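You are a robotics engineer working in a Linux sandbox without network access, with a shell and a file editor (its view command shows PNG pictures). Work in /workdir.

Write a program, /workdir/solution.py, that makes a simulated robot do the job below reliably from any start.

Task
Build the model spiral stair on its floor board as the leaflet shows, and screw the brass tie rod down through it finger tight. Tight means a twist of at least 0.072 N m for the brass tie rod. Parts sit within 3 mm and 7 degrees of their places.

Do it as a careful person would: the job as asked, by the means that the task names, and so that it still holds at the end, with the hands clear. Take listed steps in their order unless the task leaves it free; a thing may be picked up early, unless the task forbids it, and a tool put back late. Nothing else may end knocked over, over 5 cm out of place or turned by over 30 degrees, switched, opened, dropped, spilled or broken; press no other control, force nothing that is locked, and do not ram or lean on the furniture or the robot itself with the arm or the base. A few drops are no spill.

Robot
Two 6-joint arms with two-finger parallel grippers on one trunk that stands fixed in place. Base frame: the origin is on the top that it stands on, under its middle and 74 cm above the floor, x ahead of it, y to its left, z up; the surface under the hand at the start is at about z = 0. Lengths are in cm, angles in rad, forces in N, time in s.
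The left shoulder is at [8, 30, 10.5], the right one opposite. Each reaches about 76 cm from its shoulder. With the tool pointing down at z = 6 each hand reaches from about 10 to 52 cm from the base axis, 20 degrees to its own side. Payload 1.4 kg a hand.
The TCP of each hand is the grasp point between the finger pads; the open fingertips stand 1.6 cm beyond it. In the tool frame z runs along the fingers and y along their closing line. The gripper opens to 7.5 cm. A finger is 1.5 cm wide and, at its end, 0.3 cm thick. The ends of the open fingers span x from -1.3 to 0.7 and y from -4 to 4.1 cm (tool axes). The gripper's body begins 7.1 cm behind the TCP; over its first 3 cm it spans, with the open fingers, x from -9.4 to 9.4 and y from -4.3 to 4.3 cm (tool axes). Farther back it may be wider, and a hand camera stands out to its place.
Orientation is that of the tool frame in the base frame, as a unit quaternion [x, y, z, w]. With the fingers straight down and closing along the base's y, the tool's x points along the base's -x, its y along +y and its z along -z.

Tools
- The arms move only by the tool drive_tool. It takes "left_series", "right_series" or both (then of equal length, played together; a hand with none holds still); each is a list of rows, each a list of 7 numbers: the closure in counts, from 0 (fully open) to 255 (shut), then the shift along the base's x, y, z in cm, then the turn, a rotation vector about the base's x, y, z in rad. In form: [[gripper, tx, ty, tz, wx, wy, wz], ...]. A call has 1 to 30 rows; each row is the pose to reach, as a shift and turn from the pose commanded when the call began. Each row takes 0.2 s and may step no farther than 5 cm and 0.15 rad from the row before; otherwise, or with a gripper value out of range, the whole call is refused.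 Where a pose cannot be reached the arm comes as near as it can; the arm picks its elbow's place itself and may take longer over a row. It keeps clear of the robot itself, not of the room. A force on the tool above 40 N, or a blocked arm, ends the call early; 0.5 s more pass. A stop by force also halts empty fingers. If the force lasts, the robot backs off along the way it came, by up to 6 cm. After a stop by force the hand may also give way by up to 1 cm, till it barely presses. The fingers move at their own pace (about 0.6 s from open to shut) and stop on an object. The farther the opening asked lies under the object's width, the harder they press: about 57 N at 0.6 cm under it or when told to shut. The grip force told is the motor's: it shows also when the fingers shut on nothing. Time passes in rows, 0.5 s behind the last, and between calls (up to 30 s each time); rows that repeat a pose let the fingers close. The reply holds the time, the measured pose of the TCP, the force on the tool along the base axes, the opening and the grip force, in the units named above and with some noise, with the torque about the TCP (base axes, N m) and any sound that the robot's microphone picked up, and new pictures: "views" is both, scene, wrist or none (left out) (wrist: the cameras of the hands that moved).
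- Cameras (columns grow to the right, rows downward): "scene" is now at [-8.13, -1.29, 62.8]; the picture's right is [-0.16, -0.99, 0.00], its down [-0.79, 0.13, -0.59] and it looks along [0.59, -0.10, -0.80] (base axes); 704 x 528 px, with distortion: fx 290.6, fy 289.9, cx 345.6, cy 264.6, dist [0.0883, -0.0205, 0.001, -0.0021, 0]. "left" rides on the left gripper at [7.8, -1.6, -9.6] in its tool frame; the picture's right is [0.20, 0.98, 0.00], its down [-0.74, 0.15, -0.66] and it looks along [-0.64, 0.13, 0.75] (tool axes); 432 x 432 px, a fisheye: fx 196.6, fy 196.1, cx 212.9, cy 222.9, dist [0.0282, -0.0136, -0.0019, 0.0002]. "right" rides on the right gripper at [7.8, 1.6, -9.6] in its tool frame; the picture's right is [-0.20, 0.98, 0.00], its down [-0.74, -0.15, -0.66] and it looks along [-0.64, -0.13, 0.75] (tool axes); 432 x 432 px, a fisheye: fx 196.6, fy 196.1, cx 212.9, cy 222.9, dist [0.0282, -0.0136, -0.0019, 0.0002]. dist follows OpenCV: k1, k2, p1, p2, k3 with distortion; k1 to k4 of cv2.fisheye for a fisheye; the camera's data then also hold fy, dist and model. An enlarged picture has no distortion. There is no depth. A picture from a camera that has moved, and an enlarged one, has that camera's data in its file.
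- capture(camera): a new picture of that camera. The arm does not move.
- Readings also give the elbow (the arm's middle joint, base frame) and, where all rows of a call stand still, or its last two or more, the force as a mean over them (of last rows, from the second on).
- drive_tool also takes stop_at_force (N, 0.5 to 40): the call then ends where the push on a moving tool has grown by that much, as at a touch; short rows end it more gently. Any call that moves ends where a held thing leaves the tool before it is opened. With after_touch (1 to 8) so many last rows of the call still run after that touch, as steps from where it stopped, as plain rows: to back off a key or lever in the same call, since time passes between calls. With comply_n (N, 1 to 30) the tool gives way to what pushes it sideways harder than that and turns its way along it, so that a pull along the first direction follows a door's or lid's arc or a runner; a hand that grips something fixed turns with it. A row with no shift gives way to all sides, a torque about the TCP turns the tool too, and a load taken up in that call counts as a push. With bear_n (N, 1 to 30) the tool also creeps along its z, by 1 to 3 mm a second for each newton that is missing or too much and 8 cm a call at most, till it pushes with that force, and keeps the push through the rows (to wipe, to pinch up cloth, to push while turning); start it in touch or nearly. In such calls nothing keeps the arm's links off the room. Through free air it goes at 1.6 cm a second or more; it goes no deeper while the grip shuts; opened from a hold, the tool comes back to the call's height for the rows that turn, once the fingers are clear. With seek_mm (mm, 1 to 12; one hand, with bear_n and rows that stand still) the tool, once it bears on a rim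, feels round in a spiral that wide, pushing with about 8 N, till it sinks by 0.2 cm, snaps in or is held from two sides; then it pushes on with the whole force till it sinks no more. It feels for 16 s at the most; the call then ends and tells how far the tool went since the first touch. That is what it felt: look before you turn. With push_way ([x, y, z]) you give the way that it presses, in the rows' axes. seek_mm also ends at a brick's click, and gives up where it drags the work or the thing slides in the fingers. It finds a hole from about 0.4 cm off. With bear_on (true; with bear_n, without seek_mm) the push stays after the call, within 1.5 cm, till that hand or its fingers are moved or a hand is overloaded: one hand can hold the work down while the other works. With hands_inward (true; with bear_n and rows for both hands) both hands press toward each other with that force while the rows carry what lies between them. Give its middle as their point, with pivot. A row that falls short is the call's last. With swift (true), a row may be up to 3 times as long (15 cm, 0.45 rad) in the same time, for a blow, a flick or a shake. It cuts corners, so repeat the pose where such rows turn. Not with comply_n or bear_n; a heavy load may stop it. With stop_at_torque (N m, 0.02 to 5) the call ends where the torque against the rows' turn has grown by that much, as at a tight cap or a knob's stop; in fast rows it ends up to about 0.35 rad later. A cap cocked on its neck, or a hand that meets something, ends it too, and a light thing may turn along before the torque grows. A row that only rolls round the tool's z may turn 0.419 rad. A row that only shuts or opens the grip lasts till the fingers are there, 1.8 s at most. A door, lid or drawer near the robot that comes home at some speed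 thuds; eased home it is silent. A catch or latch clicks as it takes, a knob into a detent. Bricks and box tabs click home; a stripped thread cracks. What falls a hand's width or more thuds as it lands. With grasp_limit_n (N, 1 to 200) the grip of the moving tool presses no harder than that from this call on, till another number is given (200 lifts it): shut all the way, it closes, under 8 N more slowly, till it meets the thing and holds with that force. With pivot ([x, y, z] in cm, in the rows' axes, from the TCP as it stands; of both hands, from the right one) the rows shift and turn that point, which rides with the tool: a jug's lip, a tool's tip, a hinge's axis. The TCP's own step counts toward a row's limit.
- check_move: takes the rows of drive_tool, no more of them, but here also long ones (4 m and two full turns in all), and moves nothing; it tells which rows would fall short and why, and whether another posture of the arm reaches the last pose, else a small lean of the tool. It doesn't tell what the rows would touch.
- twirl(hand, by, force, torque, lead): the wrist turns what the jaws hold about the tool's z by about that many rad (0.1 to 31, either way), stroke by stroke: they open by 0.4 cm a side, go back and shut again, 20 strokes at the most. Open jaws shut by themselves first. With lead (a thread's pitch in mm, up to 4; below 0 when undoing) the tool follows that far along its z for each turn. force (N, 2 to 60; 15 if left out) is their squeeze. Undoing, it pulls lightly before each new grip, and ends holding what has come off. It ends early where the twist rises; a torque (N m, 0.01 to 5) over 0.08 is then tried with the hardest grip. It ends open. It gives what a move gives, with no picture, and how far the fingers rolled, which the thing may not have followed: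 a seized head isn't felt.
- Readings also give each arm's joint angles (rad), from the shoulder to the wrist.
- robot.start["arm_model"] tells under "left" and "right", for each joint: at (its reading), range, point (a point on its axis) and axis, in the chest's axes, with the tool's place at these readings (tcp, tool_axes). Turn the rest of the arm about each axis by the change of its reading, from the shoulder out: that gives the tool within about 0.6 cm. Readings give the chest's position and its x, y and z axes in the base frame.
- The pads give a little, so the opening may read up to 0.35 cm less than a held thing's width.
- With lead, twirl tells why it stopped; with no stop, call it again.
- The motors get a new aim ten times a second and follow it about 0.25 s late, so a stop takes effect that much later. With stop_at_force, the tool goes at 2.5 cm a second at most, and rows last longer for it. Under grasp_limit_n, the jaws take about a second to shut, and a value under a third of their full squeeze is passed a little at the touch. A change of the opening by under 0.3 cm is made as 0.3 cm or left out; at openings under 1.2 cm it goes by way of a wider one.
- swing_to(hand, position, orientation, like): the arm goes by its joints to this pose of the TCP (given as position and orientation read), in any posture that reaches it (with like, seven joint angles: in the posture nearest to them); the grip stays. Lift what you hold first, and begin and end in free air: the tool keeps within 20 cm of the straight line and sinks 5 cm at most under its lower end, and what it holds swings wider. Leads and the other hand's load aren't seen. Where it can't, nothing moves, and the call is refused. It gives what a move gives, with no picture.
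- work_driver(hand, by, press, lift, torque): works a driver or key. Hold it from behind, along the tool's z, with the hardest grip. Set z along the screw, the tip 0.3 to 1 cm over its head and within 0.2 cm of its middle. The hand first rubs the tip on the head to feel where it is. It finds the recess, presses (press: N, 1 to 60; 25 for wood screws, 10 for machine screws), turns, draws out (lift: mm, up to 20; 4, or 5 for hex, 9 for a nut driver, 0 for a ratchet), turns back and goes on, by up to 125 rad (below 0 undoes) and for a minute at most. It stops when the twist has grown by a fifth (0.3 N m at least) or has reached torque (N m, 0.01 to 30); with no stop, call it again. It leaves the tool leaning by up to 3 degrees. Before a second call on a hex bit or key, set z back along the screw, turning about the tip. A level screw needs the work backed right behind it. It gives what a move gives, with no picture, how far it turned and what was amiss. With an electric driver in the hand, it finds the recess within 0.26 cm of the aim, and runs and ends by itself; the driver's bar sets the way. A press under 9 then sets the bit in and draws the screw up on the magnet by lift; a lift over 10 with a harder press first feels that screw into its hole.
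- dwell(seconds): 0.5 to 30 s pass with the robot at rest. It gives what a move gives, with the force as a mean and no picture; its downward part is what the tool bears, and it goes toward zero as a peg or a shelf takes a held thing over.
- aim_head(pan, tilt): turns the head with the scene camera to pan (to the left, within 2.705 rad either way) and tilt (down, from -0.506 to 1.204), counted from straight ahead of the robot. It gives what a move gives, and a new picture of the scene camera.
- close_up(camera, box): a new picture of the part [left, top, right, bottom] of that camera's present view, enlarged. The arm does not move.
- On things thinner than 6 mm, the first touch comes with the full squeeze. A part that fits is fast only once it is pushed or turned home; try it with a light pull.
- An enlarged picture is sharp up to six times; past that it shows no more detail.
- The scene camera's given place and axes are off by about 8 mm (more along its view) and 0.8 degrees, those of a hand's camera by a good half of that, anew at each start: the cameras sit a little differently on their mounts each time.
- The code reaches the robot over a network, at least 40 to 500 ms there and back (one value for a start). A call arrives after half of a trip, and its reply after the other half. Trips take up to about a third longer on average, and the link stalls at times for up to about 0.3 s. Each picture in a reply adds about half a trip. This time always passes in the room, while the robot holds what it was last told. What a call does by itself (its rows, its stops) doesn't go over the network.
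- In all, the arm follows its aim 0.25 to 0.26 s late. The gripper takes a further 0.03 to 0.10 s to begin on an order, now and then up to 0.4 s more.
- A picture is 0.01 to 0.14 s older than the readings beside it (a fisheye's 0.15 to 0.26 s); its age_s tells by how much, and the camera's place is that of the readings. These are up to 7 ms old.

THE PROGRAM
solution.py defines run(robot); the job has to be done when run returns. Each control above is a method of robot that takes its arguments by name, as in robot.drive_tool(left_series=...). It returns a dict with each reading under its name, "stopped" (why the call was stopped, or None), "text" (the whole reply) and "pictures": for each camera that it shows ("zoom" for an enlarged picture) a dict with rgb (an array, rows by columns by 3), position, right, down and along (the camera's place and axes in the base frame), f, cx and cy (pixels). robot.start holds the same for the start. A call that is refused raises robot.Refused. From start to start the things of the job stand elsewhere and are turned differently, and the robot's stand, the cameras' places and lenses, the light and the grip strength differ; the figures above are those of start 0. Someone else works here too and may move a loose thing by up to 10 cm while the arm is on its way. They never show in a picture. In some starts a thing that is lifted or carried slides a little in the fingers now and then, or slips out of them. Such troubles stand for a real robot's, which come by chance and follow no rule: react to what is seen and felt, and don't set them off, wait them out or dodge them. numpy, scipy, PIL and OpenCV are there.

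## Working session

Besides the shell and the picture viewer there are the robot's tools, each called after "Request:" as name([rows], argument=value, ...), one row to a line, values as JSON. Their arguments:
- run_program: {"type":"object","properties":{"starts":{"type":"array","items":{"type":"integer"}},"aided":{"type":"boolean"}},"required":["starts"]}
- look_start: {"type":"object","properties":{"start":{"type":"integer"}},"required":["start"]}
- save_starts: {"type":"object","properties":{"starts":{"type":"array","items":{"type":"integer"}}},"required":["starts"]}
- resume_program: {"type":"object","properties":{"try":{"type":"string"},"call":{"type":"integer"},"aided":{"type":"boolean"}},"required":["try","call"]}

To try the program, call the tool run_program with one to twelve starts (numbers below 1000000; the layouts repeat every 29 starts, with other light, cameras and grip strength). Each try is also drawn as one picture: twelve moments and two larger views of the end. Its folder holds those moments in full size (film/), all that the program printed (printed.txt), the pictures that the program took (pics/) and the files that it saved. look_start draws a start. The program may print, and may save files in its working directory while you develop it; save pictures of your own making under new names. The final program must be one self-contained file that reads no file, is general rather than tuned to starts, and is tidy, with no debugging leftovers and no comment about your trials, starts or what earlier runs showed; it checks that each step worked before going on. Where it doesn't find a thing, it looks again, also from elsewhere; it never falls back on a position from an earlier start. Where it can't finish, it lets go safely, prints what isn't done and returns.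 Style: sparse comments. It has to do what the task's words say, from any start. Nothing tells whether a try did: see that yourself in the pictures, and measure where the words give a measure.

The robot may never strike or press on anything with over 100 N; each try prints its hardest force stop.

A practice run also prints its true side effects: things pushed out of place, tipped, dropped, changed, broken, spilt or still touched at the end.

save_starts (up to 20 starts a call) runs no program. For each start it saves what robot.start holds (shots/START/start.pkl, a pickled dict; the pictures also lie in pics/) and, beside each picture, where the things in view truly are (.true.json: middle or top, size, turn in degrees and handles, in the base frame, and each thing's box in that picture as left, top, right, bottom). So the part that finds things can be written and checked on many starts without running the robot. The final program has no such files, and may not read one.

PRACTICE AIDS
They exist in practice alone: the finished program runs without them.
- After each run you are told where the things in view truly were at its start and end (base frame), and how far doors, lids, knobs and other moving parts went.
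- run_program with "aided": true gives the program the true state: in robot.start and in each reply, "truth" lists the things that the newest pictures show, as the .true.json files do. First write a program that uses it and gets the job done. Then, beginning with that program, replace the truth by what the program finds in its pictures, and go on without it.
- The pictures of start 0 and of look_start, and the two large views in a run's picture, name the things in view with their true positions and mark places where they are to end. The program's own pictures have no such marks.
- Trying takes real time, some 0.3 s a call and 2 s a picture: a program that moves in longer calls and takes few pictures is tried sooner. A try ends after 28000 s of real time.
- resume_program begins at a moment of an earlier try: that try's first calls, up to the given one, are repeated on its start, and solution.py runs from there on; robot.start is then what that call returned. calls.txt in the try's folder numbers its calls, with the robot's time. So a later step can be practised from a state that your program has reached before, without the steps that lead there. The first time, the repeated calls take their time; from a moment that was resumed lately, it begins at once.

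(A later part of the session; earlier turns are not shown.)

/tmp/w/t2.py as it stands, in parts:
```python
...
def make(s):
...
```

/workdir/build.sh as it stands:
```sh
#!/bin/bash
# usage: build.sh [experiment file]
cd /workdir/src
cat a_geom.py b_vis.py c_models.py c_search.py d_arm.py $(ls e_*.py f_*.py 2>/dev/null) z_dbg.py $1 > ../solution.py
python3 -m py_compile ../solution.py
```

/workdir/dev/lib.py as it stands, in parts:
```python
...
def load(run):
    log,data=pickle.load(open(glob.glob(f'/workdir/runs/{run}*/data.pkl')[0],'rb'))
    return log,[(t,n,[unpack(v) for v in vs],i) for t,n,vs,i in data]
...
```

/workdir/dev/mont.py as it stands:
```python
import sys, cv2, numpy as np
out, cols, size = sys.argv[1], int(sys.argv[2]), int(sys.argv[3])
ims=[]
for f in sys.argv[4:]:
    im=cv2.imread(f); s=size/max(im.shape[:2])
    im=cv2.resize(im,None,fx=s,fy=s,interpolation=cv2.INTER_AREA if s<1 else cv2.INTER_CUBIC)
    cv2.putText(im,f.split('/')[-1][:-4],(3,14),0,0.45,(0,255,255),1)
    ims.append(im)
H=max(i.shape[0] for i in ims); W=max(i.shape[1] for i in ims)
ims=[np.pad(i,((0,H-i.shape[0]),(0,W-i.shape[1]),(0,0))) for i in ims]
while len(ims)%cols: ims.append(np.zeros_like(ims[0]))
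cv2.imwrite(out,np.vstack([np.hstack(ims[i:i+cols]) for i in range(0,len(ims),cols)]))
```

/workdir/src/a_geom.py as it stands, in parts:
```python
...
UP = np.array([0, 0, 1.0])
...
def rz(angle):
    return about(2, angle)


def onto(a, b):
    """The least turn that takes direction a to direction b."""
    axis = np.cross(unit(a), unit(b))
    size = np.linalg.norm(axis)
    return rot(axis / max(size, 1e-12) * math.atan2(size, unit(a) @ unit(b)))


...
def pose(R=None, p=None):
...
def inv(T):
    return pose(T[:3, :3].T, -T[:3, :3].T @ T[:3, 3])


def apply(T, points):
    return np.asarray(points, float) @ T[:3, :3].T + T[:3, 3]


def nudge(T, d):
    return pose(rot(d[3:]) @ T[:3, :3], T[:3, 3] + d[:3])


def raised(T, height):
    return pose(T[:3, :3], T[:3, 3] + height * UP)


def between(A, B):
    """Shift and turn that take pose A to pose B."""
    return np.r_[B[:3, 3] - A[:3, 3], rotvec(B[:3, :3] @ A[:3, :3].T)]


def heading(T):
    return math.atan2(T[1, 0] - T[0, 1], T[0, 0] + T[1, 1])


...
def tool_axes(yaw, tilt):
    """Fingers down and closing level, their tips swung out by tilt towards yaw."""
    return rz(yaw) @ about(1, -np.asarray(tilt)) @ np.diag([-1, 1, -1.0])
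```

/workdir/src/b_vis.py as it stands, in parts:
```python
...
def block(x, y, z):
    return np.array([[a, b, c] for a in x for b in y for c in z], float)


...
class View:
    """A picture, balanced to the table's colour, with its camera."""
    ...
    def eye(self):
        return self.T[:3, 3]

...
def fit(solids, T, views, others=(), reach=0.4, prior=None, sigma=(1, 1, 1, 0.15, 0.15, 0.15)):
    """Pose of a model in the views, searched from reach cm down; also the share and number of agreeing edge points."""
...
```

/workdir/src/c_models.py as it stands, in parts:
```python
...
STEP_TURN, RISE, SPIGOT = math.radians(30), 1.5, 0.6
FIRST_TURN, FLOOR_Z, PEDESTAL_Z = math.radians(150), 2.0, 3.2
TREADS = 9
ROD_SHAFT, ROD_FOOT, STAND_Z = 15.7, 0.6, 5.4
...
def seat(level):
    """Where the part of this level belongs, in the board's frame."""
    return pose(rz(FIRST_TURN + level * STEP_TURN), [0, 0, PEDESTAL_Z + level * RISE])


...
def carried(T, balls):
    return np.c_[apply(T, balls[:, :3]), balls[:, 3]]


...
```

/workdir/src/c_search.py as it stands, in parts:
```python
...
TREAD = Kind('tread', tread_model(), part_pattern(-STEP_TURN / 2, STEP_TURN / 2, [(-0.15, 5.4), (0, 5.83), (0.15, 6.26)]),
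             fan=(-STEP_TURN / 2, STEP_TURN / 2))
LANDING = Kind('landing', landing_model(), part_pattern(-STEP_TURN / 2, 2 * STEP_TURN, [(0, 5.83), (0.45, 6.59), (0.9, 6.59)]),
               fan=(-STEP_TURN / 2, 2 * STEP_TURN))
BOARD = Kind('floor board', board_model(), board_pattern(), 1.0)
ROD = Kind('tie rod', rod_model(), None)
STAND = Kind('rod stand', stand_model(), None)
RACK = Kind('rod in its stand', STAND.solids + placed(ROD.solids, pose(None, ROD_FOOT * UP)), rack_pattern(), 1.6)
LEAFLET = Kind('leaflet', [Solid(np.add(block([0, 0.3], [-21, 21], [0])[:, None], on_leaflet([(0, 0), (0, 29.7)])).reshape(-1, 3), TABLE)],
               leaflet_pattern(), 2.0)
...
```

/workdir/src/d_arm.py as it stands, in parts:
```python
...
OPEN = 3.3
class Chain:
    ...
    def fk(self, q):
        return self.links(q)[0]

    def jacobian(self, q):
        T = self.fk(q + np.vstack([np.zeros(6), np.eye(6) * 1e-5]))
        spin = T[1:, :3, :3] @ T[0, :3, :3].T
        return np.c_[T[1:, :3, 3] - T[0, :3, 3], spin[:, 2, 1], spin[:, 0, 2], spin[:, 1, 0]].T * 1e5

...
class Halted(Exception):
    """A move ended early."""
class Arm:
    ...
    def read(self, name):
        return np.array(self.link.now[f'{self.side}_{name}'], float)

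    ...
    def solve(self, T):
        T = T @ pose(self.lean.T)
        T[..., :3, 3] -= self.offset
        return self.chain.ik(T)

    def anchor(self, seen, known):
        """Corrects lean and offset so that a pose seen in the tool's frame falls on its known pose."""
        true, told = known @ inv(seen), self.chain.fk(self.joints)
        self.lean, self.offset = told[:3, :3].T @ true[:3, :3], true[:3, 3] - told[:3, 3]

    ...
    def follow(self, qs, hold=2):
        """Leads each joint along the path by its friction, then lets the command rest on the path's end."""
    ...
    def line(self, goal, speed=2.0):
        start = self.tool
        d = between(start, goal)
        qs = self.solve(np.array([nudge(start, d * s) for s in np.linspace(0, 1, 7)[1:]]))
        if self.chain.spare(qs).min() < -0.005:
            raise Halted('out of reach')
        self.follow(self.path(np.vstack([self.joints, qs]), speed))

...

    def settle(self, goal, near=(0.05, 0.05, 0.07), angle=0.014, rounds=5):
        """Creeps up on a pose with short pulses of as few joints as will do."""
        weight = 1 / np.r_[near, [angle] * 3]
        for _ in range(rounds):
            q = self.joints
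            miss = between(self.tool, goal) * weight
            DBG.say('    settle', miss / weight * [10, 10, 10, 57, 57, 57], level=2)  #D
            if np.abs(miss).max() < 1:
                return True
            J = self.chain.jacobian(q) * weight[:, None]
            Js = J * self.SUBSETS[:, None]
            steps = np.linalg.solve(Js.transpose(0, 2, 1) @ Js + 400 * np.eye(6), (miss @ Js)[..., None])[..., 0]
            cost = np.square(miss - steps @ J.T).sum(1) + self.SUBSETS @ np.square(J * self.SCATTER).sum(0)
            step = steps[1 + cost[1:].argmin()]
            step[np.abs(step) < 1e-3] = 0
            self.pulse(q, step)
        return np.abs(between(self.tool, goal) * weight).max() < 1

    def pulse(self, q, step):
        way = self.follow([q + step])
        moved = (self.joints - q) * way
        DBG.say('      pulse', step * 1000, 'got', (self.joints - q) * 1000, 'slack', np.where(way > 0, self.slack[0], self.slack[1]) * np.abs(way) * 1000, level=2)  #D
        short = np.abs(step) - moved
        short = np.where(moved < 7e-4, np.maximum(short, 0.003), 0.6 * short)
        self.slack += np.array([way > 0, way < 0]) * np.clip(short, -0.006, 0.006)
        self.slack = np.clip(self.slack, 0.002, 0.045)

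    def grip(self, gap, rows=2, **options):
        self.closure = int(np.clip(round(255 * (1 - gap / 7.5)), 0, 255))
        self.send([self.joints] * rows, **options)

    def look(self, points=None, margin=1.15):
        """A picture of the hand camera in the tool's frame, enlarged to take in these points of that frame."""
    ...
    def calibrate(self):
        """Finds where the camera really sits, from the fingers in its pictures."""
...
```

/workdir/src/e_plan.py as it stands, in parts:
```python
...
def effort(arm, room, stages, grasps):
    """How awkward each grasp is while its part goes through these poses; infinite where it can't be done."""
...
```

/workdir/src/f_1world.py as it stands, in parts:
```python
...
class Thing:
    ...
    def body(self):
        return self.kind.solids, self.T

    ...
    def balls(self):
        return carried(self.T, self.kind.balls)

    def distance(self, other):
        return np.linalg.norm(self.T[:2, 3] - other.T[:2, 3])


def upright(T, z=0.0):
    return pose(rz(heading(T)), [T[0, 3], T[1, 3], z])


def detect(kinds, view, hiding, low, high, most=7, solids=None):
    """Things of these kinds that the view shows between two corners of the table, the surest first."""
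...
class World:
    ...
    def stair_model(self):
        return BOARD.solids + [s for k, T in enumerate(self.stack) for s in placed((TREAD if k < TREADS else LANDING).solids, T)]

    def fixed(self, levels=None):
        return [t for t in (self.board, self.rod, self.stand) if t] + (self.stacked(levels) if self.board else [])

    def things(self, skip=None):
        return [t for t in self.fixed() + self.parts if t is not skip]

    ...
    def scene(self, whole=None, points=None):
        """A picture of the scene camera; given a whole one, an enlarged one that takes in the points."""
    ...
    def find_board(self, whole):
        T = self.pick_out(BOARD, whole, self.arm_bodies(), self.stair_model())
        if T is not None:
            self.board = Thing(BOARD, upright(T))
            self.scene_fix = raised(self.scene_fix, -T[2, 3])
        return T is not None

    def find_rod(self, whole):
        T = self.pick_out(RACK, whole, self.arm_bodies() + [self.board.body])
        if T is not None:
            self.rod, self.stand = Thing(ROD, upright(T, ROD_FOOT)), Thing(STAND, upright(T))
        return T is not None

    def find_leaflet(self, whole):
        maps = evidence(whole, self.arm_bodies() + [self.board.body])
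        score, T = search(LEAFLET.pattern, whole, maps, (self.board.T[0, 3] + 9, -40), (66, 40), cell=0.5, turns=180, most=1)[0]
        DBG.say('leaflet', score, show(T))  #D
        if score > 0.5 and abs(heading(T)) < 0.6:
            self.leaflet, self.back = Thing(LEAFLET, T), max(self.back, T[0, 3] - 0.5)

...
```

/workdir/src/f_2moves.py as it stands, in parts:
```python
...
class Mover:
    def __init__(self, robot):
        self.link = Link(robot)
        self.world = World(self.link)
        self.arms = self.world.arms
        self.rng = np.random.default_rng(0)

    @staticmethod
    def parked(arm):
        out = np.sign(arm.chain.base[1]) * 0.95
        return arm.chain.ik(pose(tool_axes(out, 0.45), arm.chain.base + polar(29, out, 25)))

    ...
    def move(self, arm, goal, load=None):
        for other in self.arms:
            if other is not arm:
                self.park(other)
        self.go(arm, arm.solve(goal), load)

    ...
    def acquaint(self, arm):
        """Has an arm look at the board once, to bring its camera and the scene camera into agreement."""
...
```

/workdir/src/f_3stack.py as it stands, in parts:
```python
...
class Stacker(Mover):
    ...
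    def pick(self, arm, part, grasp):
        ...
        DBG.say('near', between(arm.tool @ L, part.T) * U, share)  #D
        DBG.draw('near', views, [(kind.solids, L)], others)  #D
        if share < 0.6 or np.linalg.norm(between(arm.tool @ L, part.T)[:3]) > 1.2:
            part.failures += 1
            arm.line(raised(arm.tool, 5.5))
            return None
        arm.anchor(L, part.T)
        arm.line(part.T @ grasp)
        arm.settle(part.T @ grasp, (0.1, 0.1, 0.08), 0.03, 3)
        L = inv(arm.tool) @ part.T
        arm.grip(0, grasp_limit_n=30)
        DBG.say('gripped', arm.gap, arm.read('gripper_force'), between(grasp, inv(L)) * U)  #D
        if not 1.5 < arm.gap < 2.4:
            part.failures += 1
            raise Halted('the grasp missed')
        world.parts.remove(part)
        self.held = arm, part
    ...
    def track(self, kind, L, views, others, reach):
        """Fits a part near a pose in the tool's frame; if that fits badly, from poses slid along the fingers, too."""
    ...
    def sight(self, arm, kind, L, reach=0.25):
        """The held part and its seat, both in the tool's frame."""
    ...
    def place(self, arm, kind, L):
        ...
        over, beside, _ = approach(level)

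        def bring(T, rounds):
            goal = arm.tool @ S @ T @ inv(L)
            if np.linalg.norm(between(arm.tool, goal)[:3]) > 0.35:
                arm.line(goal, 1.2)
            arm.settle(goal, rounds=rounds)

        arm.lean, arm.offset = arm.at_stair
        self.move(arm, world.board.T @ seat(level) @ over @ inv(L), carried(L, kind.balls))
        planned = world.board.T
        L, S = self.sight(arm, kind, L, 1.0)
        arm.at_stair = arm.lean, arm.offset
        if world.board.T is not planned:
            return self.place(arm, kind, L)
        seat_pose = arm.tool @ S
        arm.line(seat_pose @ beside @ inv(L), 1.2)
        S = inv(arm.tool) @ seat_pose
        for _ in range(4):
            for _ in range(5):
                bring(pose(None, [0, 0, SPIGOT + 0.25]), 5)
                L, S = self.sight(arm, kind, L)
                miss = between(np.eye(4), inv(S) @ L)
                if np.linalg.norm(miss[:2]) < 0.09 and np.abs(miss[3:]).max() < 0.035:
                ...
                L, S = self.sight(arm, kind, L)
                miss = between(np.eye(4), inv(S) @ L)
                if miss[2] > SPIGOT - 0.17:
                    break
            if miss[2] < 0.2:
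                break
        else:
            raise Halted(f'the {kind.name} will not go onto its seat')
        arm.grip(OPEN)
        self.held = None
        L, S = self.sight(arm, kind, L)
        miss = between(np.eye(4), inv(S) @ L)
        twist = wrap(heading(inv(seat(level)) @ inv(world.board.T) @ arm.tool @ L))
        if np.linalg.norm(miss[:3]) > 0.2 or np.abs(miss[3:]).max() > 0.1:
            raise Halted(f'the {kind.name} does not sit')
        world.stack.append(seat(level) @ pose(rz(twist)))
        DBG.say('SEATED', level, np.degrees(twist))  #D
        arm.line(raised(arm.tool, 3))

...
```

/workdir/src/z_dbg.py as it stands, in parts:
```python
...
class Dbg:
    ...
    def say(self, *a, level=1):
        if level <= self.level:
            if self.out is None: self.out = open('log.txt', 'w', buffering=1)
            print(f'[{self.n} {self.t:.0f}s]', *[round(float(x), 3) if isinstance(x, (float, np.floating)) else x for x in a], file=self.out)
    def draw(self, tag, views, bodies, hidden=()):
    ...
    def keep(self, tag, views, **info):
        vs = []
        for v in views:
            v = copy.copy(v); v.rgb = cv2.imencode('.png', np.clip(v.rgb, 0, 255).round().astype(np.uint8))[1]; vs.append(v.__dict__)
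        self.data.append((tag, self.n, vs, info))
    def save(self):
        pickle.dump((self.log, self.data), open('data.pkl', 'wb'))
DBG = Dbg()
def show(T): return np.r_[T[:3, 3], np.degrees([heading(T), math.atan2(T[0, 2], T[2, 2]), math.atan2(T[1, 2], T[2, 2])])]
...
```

```bash
cd /workdir; python3 - <<'E'
s=open('/workdir/src/d_arm.py').read()
s=s.replace('''    def jacobian(self, q):
        T = self.fk(q + np.vstack([np.zeros(6), np.eye(6) * 1e-5]))
''','''    def jacobian(self, q, held=np.eye(4)):
        T = self.fk(q + np.vstack([np.zeros(6), np.eye(6) * 1e-5])) @ held
''')
a=s.index('    def settle('); b=s.index('    def pulse(')
s=s[:a]+'''    def settle(self, goal, held=np.eye(4), near=(0.05, 0.05, 0.08), angle=0.014, rounds=5):
        """Creeps up on a pose of the tool, or of what it holds, with short pulses of as few joints as will do."""
        weight = 1 / np.r_[near, np.broadcast_to(angle, 3)]
        for _ in range(rounds):
            q = self.joints
            miss = between(self.tool @ held, goal) * weight
            DBG.say('    settle', miss / weight * [10, 10, 10, 57, 57, 57], level=2)  #D
            if np.abs(miss).max() < 1:
                return
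            J = self.chain.jacobian(q, pose(self.lean) @ held) * weight[:, None]
            Js = J * self.SUBSETS[:, None]
            steps = np.linalg.solve(Js.transpose(0, 2, 1) @ Js + 400 * np.eye(6), (miss @ Js)[..., None])[..., 0]
            cost = np.square(miss - steps @ J.T).sum(1) + self.SUBSETS @ np.square(J * self.SCATTER).sum(0)
            step = steps[1 + cost[1:].argmin()]
            step[np.abs(step) < 1e-3] = 0
            self.pulse(q, step)

    def dip(self, held):
        """The joint step that lowers what is held by 1 cm with the shoulder alone, and the shift and turn it gives."""
        column = self.chain.jacobian(self.joints, pose(self.lean) @ held)[:, 1]
        return np.eye(6)[1] / -column[2], column / -column[2]

    def lower(self, held, depth):
        """Lowers (or raises) by the shoulder alone: friction keeps the other joints, and so the line, steady."""
        q, step = self.joints, self.dip(held)[0] * depth
        self.follow([q + step * share for share in (0.5, 1)])
        DBG.say('      lower', depth, step * 1000, 'got', (self.joints - q) * 1000, level=2)  #D

'''+s[b:]
s=s.replace('''        self.slack = np.clip(self.slack, 0.002, 0.045)
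''','''        self.slack = np.clip(self.slack, 0.4 * self.FRICTION, 2 * self.FRICTION)
''')
open('/workdir/src/d_arm.py','w').write(s)

s=open('/workdir/src/f_3stack.py').read()
s=s.replace("arm.settle(part.T @ grasp, (0.1, 0.1, 0.08), 0.03, 3)","arm.settle(part.T @ grasp, near=(0.1, 0.1, 0.08), angle=0.03, rounds=3)")
a=s.index("        def bring(T, rounds):"); b=s.index("        arm.lean, arm.offset = arm.at_stair")
s=s[:a]+s[b:]
a=s.index("        seat_pose = arm.tool @ S"); b=s.index("        arm.grip(OPEN)\n        self.held = None\n        L, S = self.sight")
s=s[:a]+'''        target = arm.tool @ S
        arm.line(target @ beside @ inv(L), 1.2)
        for _ in range(5):
            for _ in range(5):
                poised = nudge(raised(target, SPIGOT - 0.05), -0.35 * arm.dip(L)[1])
                if np.linalg.norm(between(arm.tool @ L, poised)[:3]) > 0.6:
                    arm.line(raised(poised, 0.1) @ inv(L), 1.2)
                arm.settle(poised, L, (0.05, 0.05, 0.13))
                L, S = self.sight(arm, kind, L)
                target = arm.tool @ S
                miss, drift = between(target, arm.tool @ L), arm.dip(L)[1]
                miss += drift * (miss[2] - SPIGOT + 0.05)
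                if np.linalg.norm(miss[:2]) < 0.09 and np.abs(miss[3:]).max() < 0.035:
                    break
            for _ in range(3):
                height = between(target, arm.tool @ L)[2]
                if height > 0.1:
                    arm.lower(L, min(height, 0.6))
            L, S = self.sight(arm, kind, L)
            target = arm.tool @ S
            if (inv(S) @ L)[2, 3] < 0.22:
                break
            arm.lower(L, (inv(S) @ L)[2, 3] - SPIGOT - 0.3)
        else:
            raise Halted(f'the {kind.name} will not go onto its seat')
'''+s[b:]
open('/workdir/src/f_3stack.py','w').write(s)
s=open('/workdir/src/f_2moves.py').read()
s=s.replace("        self.rng = np.random.default_rng(0)\n","        self.rng = np.random.default_rng(0)\n        self.held = None\n")
open('/workdir/src/f_2moves.py','w').write(s)
E
cat >> src/z_dbg.py <<'E'
class Resumed:
    def __init__(self, robot, start):
        self.r = robot
        first = pickle.load(open(f'/workdir/shots/{start}/start.pkl', 'rb'))
        self.start = {**first, **robot.start, 'pictures': first['pictures']}
    def __getattr__(self, name): return getattr(self.r, name)
def save_state(b, tag):
    w = b.world
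    th = lambda t: t and (t.kind.name, t.T)
    arms = [{k: (v.__dict__ if k == 'camera' and v else v) for k, v in a.__dict__.items() if k not in ('link', 'chain')} for a in b.arms]
    pickle.dump(dict(arms=arms, things={k: th(getattr(w, k)) for k in ('board', 'rod', 'stand', 'leaflet')}, parts=[th(p) for p in w.parts], rest={k: getattr(w, k) for k in ('stack', 'back', 'unseen', 'scene_fix')}), open(f'state_{tag}.pkl', 'wb'))
    DBG.say('STATE', tag)
def load_state(b, path):
    d = pickle.load(open(path, 'rb')); w = b.world
    kinds = {k.name: k for k in (TREAD, LANDING, BOARD, ROD, STAND, LEAFLET)}
    for a, s in zip(b.arms, d['arms']):
        a.__dict__.update(s); v = View.__new__(View); v.__dict__.update(s['camera']); a.camera = v
    for k, t in d['things'].items(): setattr(w, k, t and Thing(kinds[t[0]], t[1]))
    w.parts = [Thing(kinds[t[0]], t[1]) for t in d['parts']]
    w.__dict__.update(d['rest'])
E
cat > /tmp/w/t5.py <<'E'
exec(open('/tmp/w/t2.py').read().split("if __name__")[0])
def knob_grasp(yaw,tilt):
    R=tool_axes(yaw,tilt); return pose(R,np.array([0,0,ROD_SHAFT+0.55])-R@[-0.25,0,0.75])
for s in (0,1,4,7,10):
    b=make(s); w=b.world; w.parts=[]; w.stack=[seat(k) for k in range(10)]
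    yaws=np.radians(np.arange(-180,180,10))
    for tilt in (0.6,0.75,0.9,1.05,1.2):
        G=np.array([knob_grasp(y,tilt) for y in yaws])
        out=[]
        for arm in b.arms:
            e1=effort(arm,w.room(arm,[t for t in w.fixed() if t is not w.rod],alone=True),[raised(w.rod.T,h) for h in (0,3,7)],G)
            room=w.room(arm,[t for t in w.fixed() if t is not w.rod],alone=True)
            room.balls=room.balls[np.linalg.norm(room.balls[:,:2]-w.board.T[:2,3],axis=1)>1.5]
            e2=effort(arm,room,[raised(w.board.T,h) for h in (4,10,15,19.7)],G)
            out+=[arm.side[0],np.isfinite(e1).sum(),e1.min().round(1),np.degrees(yaws[e1.argmin()]).round(),'|',np.isfinite(e2).sum(),e2.min().round(1),np.degrees(yaws[e2.argmin()]).round(),'   ']
        print(s,tilt,*out)
E
python3 /tmp/w/t5.py
```

```text
[0 0s] leaflet 0.913 [54.5  -3.75  0.   -4.    0.    0.  ]
0 0.6 l 9 1.6 -30.0 | 0 inf -180.0     r 0 inf -180.0 | 0 inf -180.0    
0 0.75 l 9 1.3 -40.0 | 0 inf -180.0     r 4 6.2 70.0 | 0 inf -180.0    
0 0.9 l 9 1.3 -50.0 | 0 inf -180.0     r 9 5.7 40.0 | 7 1.7 40.0    
0 1.05 l 9 1.3 -60.0 | 0 inf -180.0     r 11 5.7 30.0 | 9 1.5 70.0    
0 1.2 l 9 1.3 -10.0 | 1 6.3 -10.0     r 12 5.7 30.0 | 11 1.5 80.0    
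[0 0s] leaflet 0.84 [52.8  12.33  0.   -3.33  0.    0.  ]
1 0.6 l 8 1.6 30.0 | 0 inf -180.0     r 0 inf -180.0 | 0 inf -180.0    
1 0.75 l 10 1.3 30.0 | 0 inf -180.0     r 0 inf -180.0 | 0 inf -180.0    
1 0.9 l 10 1.3 40.0 | 1 6.3 -10.0     r 0 inf -180.0 | 0 inf -180.0    
1 1.05 l 9 1.3 50.0 | 2 2.5 0.0     r 0 inf -180.0 | 8 2.9 70.0    
1 1.2 l 6 1.3 50.0 | 3 1.8 10.0     r 0 inf -180.0 | 10 2.9 80.0    
[0 0s] leaflet 0.904 [52.5 14.5  0.  -2.   0.   0. ]
4 0.6 l 8 1.6 30.0 | 0 inf -180.0     r 0 inf -180.0 | 0 inf -180.0    
4 0.75 l 10 1.3 30.0 | 0 inf -180.0     r 0 inf -180.0 | 0 inf -180.0    
4 0.9 l 10 1.3 0.0 | 1 6.0 -10.0     r 0 inf -180.0 | 0 inf -180.0    
4 1.05 l 9 1.3 50.0 | 2 2.4 0.0     r 0 inf -180.0 | 4 4.8 60.0    
4 1.2 l 6 1.3 50.0 | 3 1.8 10.0     r 0 inf -180.0 | 9 4.5 80.0    
[0 0s] leaflet 0.968 [47.77 -0.17  0.    2.    0.    0.  ]
7 0.6 l 6 2.0 -40.0 | 0 inf -180.0     r 0 inf -180.0 | 0 inf -180.0    
7 0.75 l 7 1.6 -30.0 | 0 inf -180.0     r 6 4.9 70.0 | 0 inf -180.0    
7 0.9 l 7 1.7 -20.0 | 0 inf -180.0     r 10 4.9 50.0 | 6 1.8 40.0    
7 1.05 l 2 1.9 -10.0 | 0 inf -180.0     r 11 4.9 50.0 | 8 1.5 60.0    
7 1.2 l 1 2.9 -10.0 | 0 inf -180.0     r 10 4.9 60.0 | 10 1.5 70.0    
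[0 0s] leaflet 0.875 [52.4 17.   0.  -2.   0.   0. ]
10 0.6 l 8 1.6 30.0 | 0 inf -180.0     r 0 inf -180.0 | 0 inf -180.0    
10 0.75 l 9 1.3 30.0 | 0 inf -180.0     r 0 inf -180.0 | 0 inf -180.0    
10 0.9 l 10 1.3 40.0 | 4 2.3 40.0     r 0 inf -180.0 | 0 inf -180.0    
10 1.05 l 9 1.3 50.0 | 6 1.6 40.0     r 0 inf -180.0 | 6 3.2 130.0    
10 1.2 l 6 1.3 50.0 | 8 1.5 60.0     r 0 inf -180.0 | 5 3.4 130.0    
```

```bash
cd /workdir; cat > src/f_4rod.py <<'E'
# ---------------------------------------------------------------- the tie rod

TOP = PEDESTAL_Z + (TREADS + 1) * RISE
YAWS = np.radians(np.arange(-180, 180, 10))
KNOB_BOX = block([-1.2, 1.2], [-1.2, 1.2], [ROD_SHAFT - 1.2, ROD_SHAFT + 2.4])


def knob_grasp(yaw, tilt):
    """The tool's pose in the rod's frame with the knob between the finger pads."""
    R = tool_axes(yaw, tilt)
    return pose(R, (ROD_SHAFT + 0.55) * UP - R @ [-0.25, 0, 0.8])


class Builder(Stacker):
    def round_column(self, arm):
        """The room, but for the rod and the column that it goes into."""
        world = self.world
        room = world.room(arm, world.things(world.rod), alone=True)
        room.balls = room.balls[np.linalg.norm(room.balls[:, :2] - world.board.T[:2, 3], axis=1) > 1.5]
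        return room

    def plan_rod(self):
        """Arm, tilt, the yaws at the stand and at the stair, and the least height of the tip that the hand can reach."""
        world, plans = self.world, []
        foot, axis = (pose(None, t.T[:3, 3]) for t in (world.rod, world.board))
        for arm, tilt in itertools.product(self.arms, (0.8, 0.9, 1.0, 1.1, 1.2)):
            grasps = np.array([knob_grasp(yaw, tilt) for yaw in YAWS])
            room = world.room(arm, world.things(world.rod), alone=True)
            take = np.maximum(effort(arm, room, [raised(foot, h) for h in (0, 3, 7)], grasps),
                              effort(arm, room, [foot], grasps @ pose(None, -5 * UP)))
            for low in (3.5, 5, 6.5, 8):
                put = effort(arm, self.round_column(arm), [raised(axis, h) for h in np.linspace(low, TOP + 2.5, 8)], grasps)
                plans.append((take.min() + 2 * put.min() + 2 * low + 4 * tilt, arm, tilt, YAWS[take.argmin()], YAWS[put.argmin()], low))
        cost, *plan = min(plans, key=lambda p: p[0])
        DBG.say('rod plan', cost, plan[0].side, plan[1:])  #D
        if np.isinf(cost):
            raise Halted('the tie rod is out of reach')
        return plan

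    def rod_views(self, arm, L):
        return [arm.look(), arm.look(apply(L, KNOB_BOX))]

    def take_rod(self, arm, grasp):
        """Draws the rod out of its stand; gives its pose in the hand, or None if it has been moved."""
        world = self.world
        self.acquaint(arm)
        self.move(arm, pose(None, world.rod.T[:3, 3]) @ grasp @ pose(None, -5 * UP))
        view, tool, centre = arm.look(), arm.tool, world.stand.T[:2, 3]
        found = detect([RACK], view.moved(tool), [(arm.body()[0], tool)], centre - 12, centre + 12, 3)
        if not found:
            raise Halted('the tie rod is gone')
        rack = inv(tool) @ found[0].T
        rack = fit(RACK.solids, rack, [view], [arm.body()], 0.5)[0]
        moved = found[0].distance(world.stand) > 2.5
        world.stand.T = upright(tool @ rack) if moved else pose(rz(heading(tool @ rack)), world.stand.T[:3, 3])
        world.rod.T = pose(None, world.stand.T[:3, 3] + ROD_FOOT * UP)
        DBG.say('rack', between(tool @ rack, world.stand.T) * U, found[0].quality)  #D
        DBG.draw('rack', [view], [(RACK.solids, rack)], [arm.body()])  #D
        arm.anchor(rack, world.stand.T)
        if moved:
            return None
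        L = inv(arm.tool) @ world.rod.T
        others = [arm.body(), (STAND.solids, rack)]
        views = self.rod_views(arm, L)
        L, share = self.track(ROD, L, views, others, 0.6)
        DBG.say('rod', between(arm.tool @ L, world.rod.T) * U, share)  #D
        DBG.draw('rod', views, [(ROD.solids, L)], others)  #D
        rod = arm.tool @ L
        rod[:3, :3] = onto(UP, rod[:3, 2])
        arm.line(rod @ grasp, 1.2)
        arm.settle(rod @ grasp, near=(0.07, 0.07, 0.08), angle=0.02)
        L = inv(arm.tool) @ rod
        arm.grip(0, grasp_limit_n=20)
        DBG.say('gripped rod', arm.gap, arm.read('gripper_force'))  #D
        if not 1.1 < arm.gap < 1.9:
            raise Halted('the grasp missed the knob')
        self.held, world.rod = (arm, world.rod), None
        arm.line(raised(arm.tool, 7), 0.8)
        return L
E
cat > src/x_exp7.py <<'E'
def run(robot):
    t0 = time.time()
    b = Builder(Resumed(robot, 0)); w = b.world
    try:
        for arm in b.arms:
            arm.aim = b.parked(arm); arm.closure = int(round(255 * (1 - OPEN / 7.5)))
            arm.calibrate()
        w.stack = [seat(k) for k in range(10)]
        w.board = Thing(BOARD, pose(None, [31.77, -7.22, 0])); w.scene_fix = raised(np.eye(4), -0.98)
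        whole = w.scene()
        w.find_board(whole); w.find_leaflet(whole); w.find_rod(whole)
        arm, tilt, yaw0, yaw1, low = b.plan_rod()
        L = b.take_rod(arm, knob_grasp(yaw0, tilt))
        views = b.rod_views(arm, L) + [arm.look(apply(L, block([-1, 1], [-1, 1], [-1, 1.5])))]
        L2, share = b.track(ROD, L, views, [arm.body()], 0.6)
        DBG.say('rod held', between(L, L2) * U, share); DBG.draw('rodheld', views, [(ROD.solids, L2)], [arm.body()]); DBG.keep('rodheld', views, L=L2, gap=arm.gap)
        L = L2
        sv = w.scene(whole, apply(arm.tool @ L, block([-1, 1], [-1, 1], [-1, 1.5])))
        arm.lean, arm.offset = arm.at_stair
        T = pose(None, w.board.T[:3, 3] + (TOP + 2.5) * UP)
        G = knob_grasp(yaw1, tilt)
        L = L @ pose(rz(heading(inv(G @ L))))
        b.move(arm, T @ inv(L), carried(L, ROD.balls))
        save_state(b, 'over'); pickle.dump(L, open('L.pkl', 'wb'))
        B = inv(arm.tool) @ w.board.T
        views = b.rod_views(arm, L) + [arm.look(apply(B, block([-2, 2], [-2, 2], [TOP - 1.5, TOP + 4])))]
        stair = w.stair_model()
        B, s1, _ = fit(stair, B, views[:1], [arm.body(), (ROD.solids, L)], 1.5)
        B, s1, _ = fit(stair, B, views, [arm.body(), (ROD.solids, L)], 0.4)
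        L, s2 = b.track(ROD, L, views, [arm.body(), (stair, B)], 0.4)
        DBG.say('over', show(inv(B) @ L), s1, s2, between(arm.tool @ B, w.board.T) * U)
        DBG.draw('over', views, [(ROD.solids, L), (stair, B)], [arm.body()]); DBG.keep('over', views, L=L, B=B, gap=arm.gap)
        sv = w.scene(whole, apply(w.board.T, block([-2, 2], [-2, 2], [TOP - 1.5, TOP + 4])))
        DBG.keep('scene', [sv], board=w.board.T)
    except Exception as e:
        import traceback
        DBG.say(traceback.format_exc()); print('ERR', repr(e))
    finally:
        DBG.save()
        print('real', time.time() - t0, 'stack', len(b.world.stack))
E
./build.sh x_exp7.py
```

```text
(no output)
```

Request:
resume_program(try="009_start0", call=540, aided=true)

```text
start 0: the program ran to its end; ended at 970 s after 24 calls; force stops 0; side effects: stair rod is still touched; picture: runs/010_start0/film.png
truly, at the start (base frame, cm): stair floor board middle [32.5, -8.0, 3.2], turned -90.0 degrees; stair tread middle [44.3, 15.2, 3.3], turned -130.0 degrees; stair tread middle [15.7, -24.9, 3.3], turned -155.0 degrees; stair tread middle [34.1, 8.7, 3.3], turned 165.0 degrees; stair tread middle [23.8, 8.8, 3.3], turned 57.0 degrees; stair tread middle [17.0, 18.1, 3.3], turned -55.0 degrees; stair tread middle [42.8, -29.6, 3.3], turned 51.0 degrees; stair tread middle [17.2, -9.2, 3.3], turned -127.0 degrees; stair tread middle [26.7, -26.8, 3.3], turned 8.0 degrees; stair tread middle [33.4, 23.6, 3.3], turned -114.0 degrees; stair landing middle [47.1, -1.9, 3.4], turned -101.0 degrees; brass tie rod middle [25.4, 19.1, 9.6], turned 90.0 degrees; fire log pack middle [35.0, 35.0, 0.9], turned -82.0 degrees; brick panel pack middle [24.5, 35.0, 0.8], turned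 -10.0 degrees; brown card box right lid wing middle [32.5, 45.9, 0.2], turned to 0.0 degrees (shut 90.0, open 0.0); brown card box right back ear middle [23.8, 44.8, 0.2], turned to 0.0 degrees (shut 90.0, open 0.0)
truly, at the end (base frame, cm): stair floor board middle [32.5, -8.0, 3.2], turned -90.0 degrees; stair tread middle [35.2, -7.9, 16.9], turned 0.0 degrees; stair tread middle [34.8, -6.6, 18.4], turned 30.0 degrees; stair tread middle [34.8, -9.2, 15.4], turned -30.0 degrees; stair tread middle [33.8, -10.2, 13.9], turned -60.0 degrees; stair landing middle [32.3, -4.7, 20.0], turned 60.0 degrees; brass tie rod middle [25.4, 19.1, 9.6], turned 90.0 degrees; brick panel pack middle [24.5, 35.0, 0.8], turned -10.0 degrees; brown card box back wall middle [23.8, 55.0, 0.2], turned to -0.0 degrees (shut 90.0, open 0.0); fire log pack middle [35.0, 35.0, 0.9], turned -82.0 degrees; brown card box middle [14.8, 55.0, 0.2], turned -90.0 degrees; brown card box right back ear middle [23.8, 44.8, 0.2], turned to 0.0 degrees (shut 90.0, open 0.0); brown card box lid middle [32.3, 55.0, 0.2], turned to -0.0 degrees (shut 90.0, open 0.0); brown card box right side middle [14.8, 44.8, 0.2], turned to -0.0 degrees (shut 90.0, open 0.0); brown card box left back ear middle [23.8, 65.2, 0.2], turned to 0.0 degrees (shut 90.0, open 0.0); brown card box right lid wing middle [32.5, 45.9, 0.2], turned to 0.0 degrees (shut 90.0, open 0.0)
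truly, parts that move: brown card box right lid wing turns from 90 (shut) to 0 (open) degrees: 0 at the start, 0 to 0 on the way, 0 at the end; brown card box right back ear turns from 90 (shut) to 0 (open) degrees: 0 at the start, 0 to 0 on the way, 0 at the end; brown card box back wall turns from 90 (shut) to 0 (open) degrees: -0 at the start, -0 to -0 on the way, -0 at the end; brown card box lid turns from 90 (shut) to 0 (open) degrees: -0 at the start, -0 to -0 on the way, -0 at the end; brown card box right side turns from 90 (shut) to 0 (open) degrees: -0 at the start, -0 to -0 on the way, -0 at the end; brown card box left back ear turns from 90 (shut) to 0 (open) degrees: 0 at the start, 0 to 0 on the way, 0 at the end
ERR Halted('the grasp missed the knob')
real 22.418604373931885 stack 10
```

```bash
cd /workdir; grep -v -E "detect" runs/010_start0/log.txt | cut -c1-200; ls runs/010_start0; python3 dev/mont.py /tmp/w/m.jpg 1 1300 runs/010_start0/d*rod.jpg
```

```text
[1 0s] mount left [ 0.47 -0.03 -0.12  0.14  0.08  0.01] 0.915
[4 936s] mount left [ 0.05  0.01 -0.06  0.2   0.16  0.02] 0.742
[5 936s] mount right [ 0.95 -0.36 -1.55 -0.11  0.16 -0.15] 0.979
[8 939s] mount right [ 0.01  0.    0.06 -0.19  0.24  0.03] 0.865
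[10 939s] floor board [31.86 -7.24 -0.14 -0.3  -0.09 -0.9 ] 1.667
[10 939s] leaflet 0.93 [53.36 -3.5   0.   -4.    0.    0.  ]
[11 939s] rod in its stand [ 25.35  19.98   0.13 179.39  -0.2   -0.2 ] 1.49
[11 939s] rod plan 20.666 right [1.0, np.float64(0.6981317007977318), np.float64(1.0471975511965976), 3.5]
[11 939s] route right 1 [[27.0, -22.0, 15.0]]
[13 948s] seek stair [-11.99  12.75   8.56   2.59   0.5   -1.71] 0.926
[13 948s] route right 2 [[21.0, -8.0, 26.0], [22.0, 17.0, 20.0]]
[15 954s] rack [-5.27 -9.47 -4.85 -2.71  3.77  0.  ] 1.53
[17 954s] rod [-10.35  -7.26  -9.15  -3.08   4.26   3.63] 0.745
[18 959s]     settle [ 1.93 -0.59 -0.8   0.16 -0.26 -0.24]
[19 961s]       pulse [-5.77  0.    0.    2.06 -6.91  0.  ] got [-3.85 -0.33 -0.05 -0.11 -4.36 -0.05] slack [11.  0.  0. 14. 11.  0.]
[19 961s]     settle [ 0.59 -0.31 -0.8   0.11 -0.38 -0.24]
[20 963s]       pulse [0.   0.   0.   2.69 2.84 1.73] got [ 1.06  0.51 -1.4   2.14  3.7   0.66] slack [ 0.  0.  0. 17. 11. 11.]
[20 963s]     settle [ 0.67 -0.13 -0.94  0.18 -0.31 -0.1 ]
[21 964s]       pulse [0.   0.   0.   2.48 2.28 1.74] got [-0.23 -0.18  0.11  0.15  1.52 -0.57] slack [ 0.    0.    0.   17.33 10.48 14.  ]
[21 964s]     settle [ 0.37  0.15 -1.03  0.21 -0.25 -0.03]
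[22 966s]       pulse [0.  0.  0.  2.4 0.  2.4] got [0.94 0.2  0.25 3.09 0.59 1.87] slack [ 0.    0.    0.   20.33  0.   17.  ]
[22 966s]     settle [ 0.9   0.43 -0.35  0.34 -0.33 -0.01]
[23 968s]       pulse [-3.98  0.    0.    0.   -8.47  2.94] got [-2.57 -0.04  0.41 -0.71 -3.24  4.94] slack [12.15  0.    0.    0.   12.54 17.32]
[24 969s] gripped rod 2.09 0.0
[24 969s] Traceback (most recent call last):
  File "solution.py", line 1712, in run
    L = b.take_rod(arm, knob_grasp(yaw0, tilt))
  File "solution.py", line 1633, in take_rod
    raise Halted('the grasp missed the knob')
<run_path>.Halted: the grasp missed the knob

calls.txt
d0010_find.jpg
d0011_find.jpg
d0013_stair.jpg
d0015_rack.jpg
d0017_rod.jpg
data.pkl
film
film.png
log.txt
pics
printed.txt
solution.py
```

View /tmp/w/m.jpg

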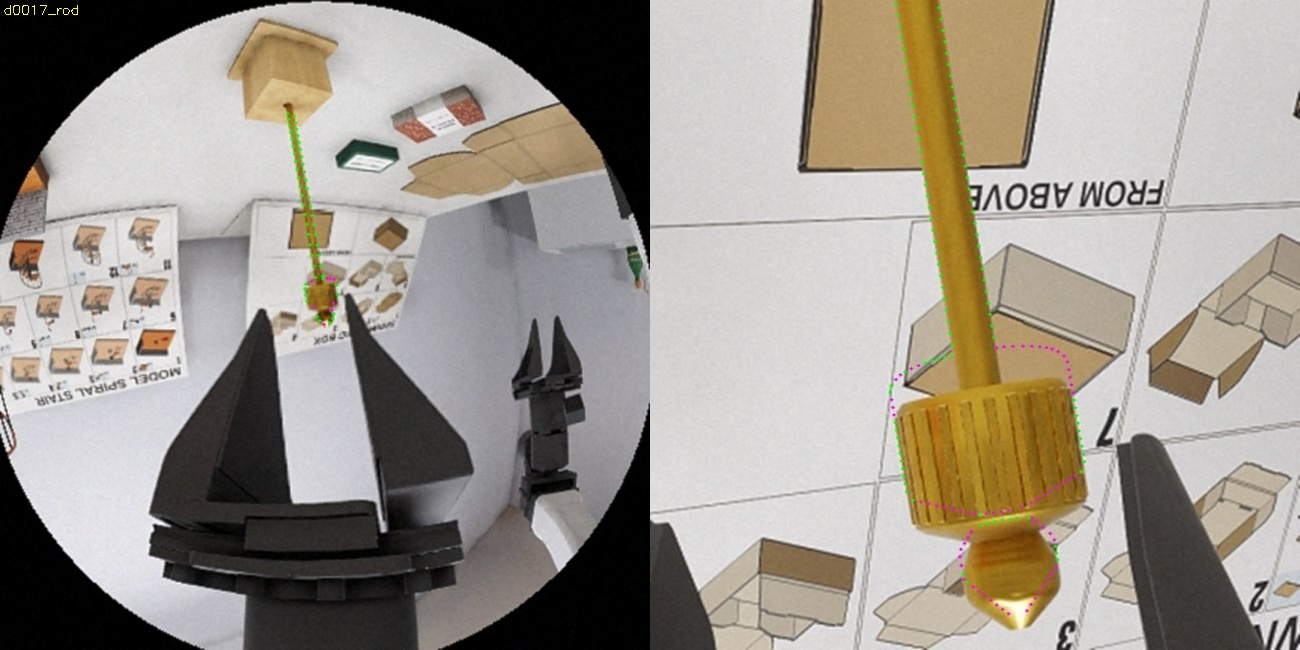

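```bash
cd /workdir; ls -la . src dev; wc -l src/*.py; cat build.sh
```

```text
.:
total 128
drwxr-xr-x  9 agent agent  4096 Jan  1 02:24 .
drwxr-xr-x 22 root  root   4096 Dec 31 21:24 ..
drwxr-xr-x  2 agent agent  4096 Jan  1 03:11 __pycache__
-rwxr-xr-x  1 agent agent   218 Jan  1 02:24 build.sh
drwxr-xr-x  2 agent agent  4096 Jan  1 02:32 dev
drwxr-xr-x  2 agent agent  4096 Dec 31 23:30 pics
drwxr-xr-x 22 agent agent  4096 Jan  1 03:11 runs
drwxr-xr-x 14 agent agent  4096 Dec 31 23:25 shots
-rw-r--r--  1 agent agent 86693 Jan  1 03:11 solution.py
drwxr-xr-x  2 agent agent  4096 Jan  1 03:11 src
drwxr-xr-x  3 agent agent  4096 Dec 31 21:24 start0

dev:
total 136
drwxr-xr-x 2 agent agent  4096 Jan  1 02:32 .
drwxr-xr-x 9 agent agent  4096 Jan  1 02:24 ..
-rw-r--r-- 1 agent agent  4534 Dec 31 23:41 F1.pkl
-rw-r--r-- 1 agent agent  1711 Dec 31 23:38 P1.pkl
-rw-r--r-- 1 agent agent  2325 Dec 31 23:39 P2.pkl
-rw-r--r-- 1 agent agent   770 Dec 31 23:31 an1.py
-rw-r--r-- 1 agent agent   915 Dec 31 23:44 an10.py
-rw-r--r-- 1 agent agent   562 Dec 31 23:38 an2.py
-rw-r--r-- 1 agent agent  1159 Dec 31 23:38 an3.py
-rw-r--r-- 1 agent agent  1553 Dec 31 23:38 an4.py
-rw-r--r-- 1 agent agent   512 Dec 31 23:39 an5.py
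-rw-r--r-- 1 agent agent  1658 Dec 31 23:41 an6.py
-rw-r--r-- 1 agent agent   460 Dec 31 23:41 an7.py
-rw-r--r-- 1 agent agent  1375 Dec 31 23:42 an8.py
-rw-r--r-- 1 agent agent  2603 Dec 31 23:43 an9.py
-rw-r--r-- 1 agent agent  2769 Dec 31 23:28 base0.py
-rw-r--r-- 1 agent agent  1625 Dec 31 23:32 base1.py
-rw-r--r-- 1 agent agent  1865 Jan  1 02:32 cal2.py
-rw-r--r-- 1 agent agent  2985 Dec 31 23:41 calib.py
-rw-r--r-- 1 agent agent  1043 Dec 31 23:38 dbg.py
-rw-r--r-- 1 agent agent  1825 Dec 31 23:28 exp1.py
-rw-r--r-- 1 agent agent  2597 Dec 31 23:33 exp2.py
-rw-r--r-- 1 agent agent  1897 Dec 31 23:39 exp3.py
-rw-r--r-- 1 agent agent    37 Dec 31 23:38 head.py
-rw-r--r-- 1 agent agent  1987 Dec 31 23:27 kin.py
-rw-r--r-- 1 agent agent  1245 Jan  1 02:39 lib.py
-rw-r--r-- 1 agent agent  2262 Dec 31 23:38 mod0.py
-rw-r--r-- 1 agent agent  2571 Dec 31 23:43 mod1.py
-rw-r--r-- 1 agent agent   631 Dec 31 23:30 mont.py
-rw-r--r-- 1 agent agent   187 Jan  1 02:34 t.py
-rw-r--r-- 1 agent agent 12061 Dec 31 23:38 vis.py

src:
total 132
drwxr-xr-x 2 agent agent  4096 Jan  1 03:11 .
drwxr-xr-x 9 agent agent  4096 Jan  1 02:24 ..
-rw-r--r-- 1 agent agent  2412 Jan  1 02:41 a_geom.py
-rw-r--r-- 1 agent agent 12929 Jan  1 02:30 b_vis.py
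-rw-r--r-- 1 agent agent  4983 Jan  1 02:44 c_models.py
-rw-r--r-- 1 agent agent  6336 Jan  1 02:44 c_search.py
-rw-r--r-- 1 agent agent 12754 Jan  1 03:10 d_arm.py
-rw-r--r-- 1 agent agent  7560 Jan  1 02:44 e_plan.py
-rw-r--r-- 1 agent agent 10335 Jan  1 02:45 f_1world.py
-rw-r--r-- 1 agent agent  5654 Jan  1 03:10 f_2moves.py
-rw-r--r-- 1 agent agent 13422 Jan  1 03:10 f_3stack.py
-rw-r--r-- 1 agent agent  4041 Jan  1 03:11 f_4rod.py
-rw-r--r-- 1 agent agent  4912 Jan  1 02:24 x_exp4.py
-rw-r--r-- 1 agent agent   947 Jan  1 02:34 x_exp5.py
-rw-r--r-- 1 agent agent   449 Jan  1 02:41 x_exp6.py
-rw-r--r-- 1 agent agent  2283 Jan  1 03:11 x_exp7.py
-rw-r--r-- 1 agent agent  3984 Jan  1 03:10 z_dbg.py
  105 src/a_geom.py
  262 src/b_vis.py
  113 src/c_models.py
  107 src/c_search.py
  264 src/d_arm.py
  141 src/e_plan.py
  194 src/f_1world.py
  109 src/f_2moves.py
  262 src/f_3stack.py
   79 src/f_4rod.py
   80 src/x_exp4.py
   21 src/x_exp5.py
   15 src/x_exp6.py
   40 src/x_exp7.py
   63 src/z_dbg.py
 1855 total
#!/bin/bash
# usage: build.sh [experiment file]
cd /workdir/src
cat a_geom.py b_vis.py c_models.py c_search.py d_arm.py $(ls e_*.py f_*.py 2>/dev/null) z_dbg.py $1 > ../solution.py
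python3 -m py_compile ../solution.py
```

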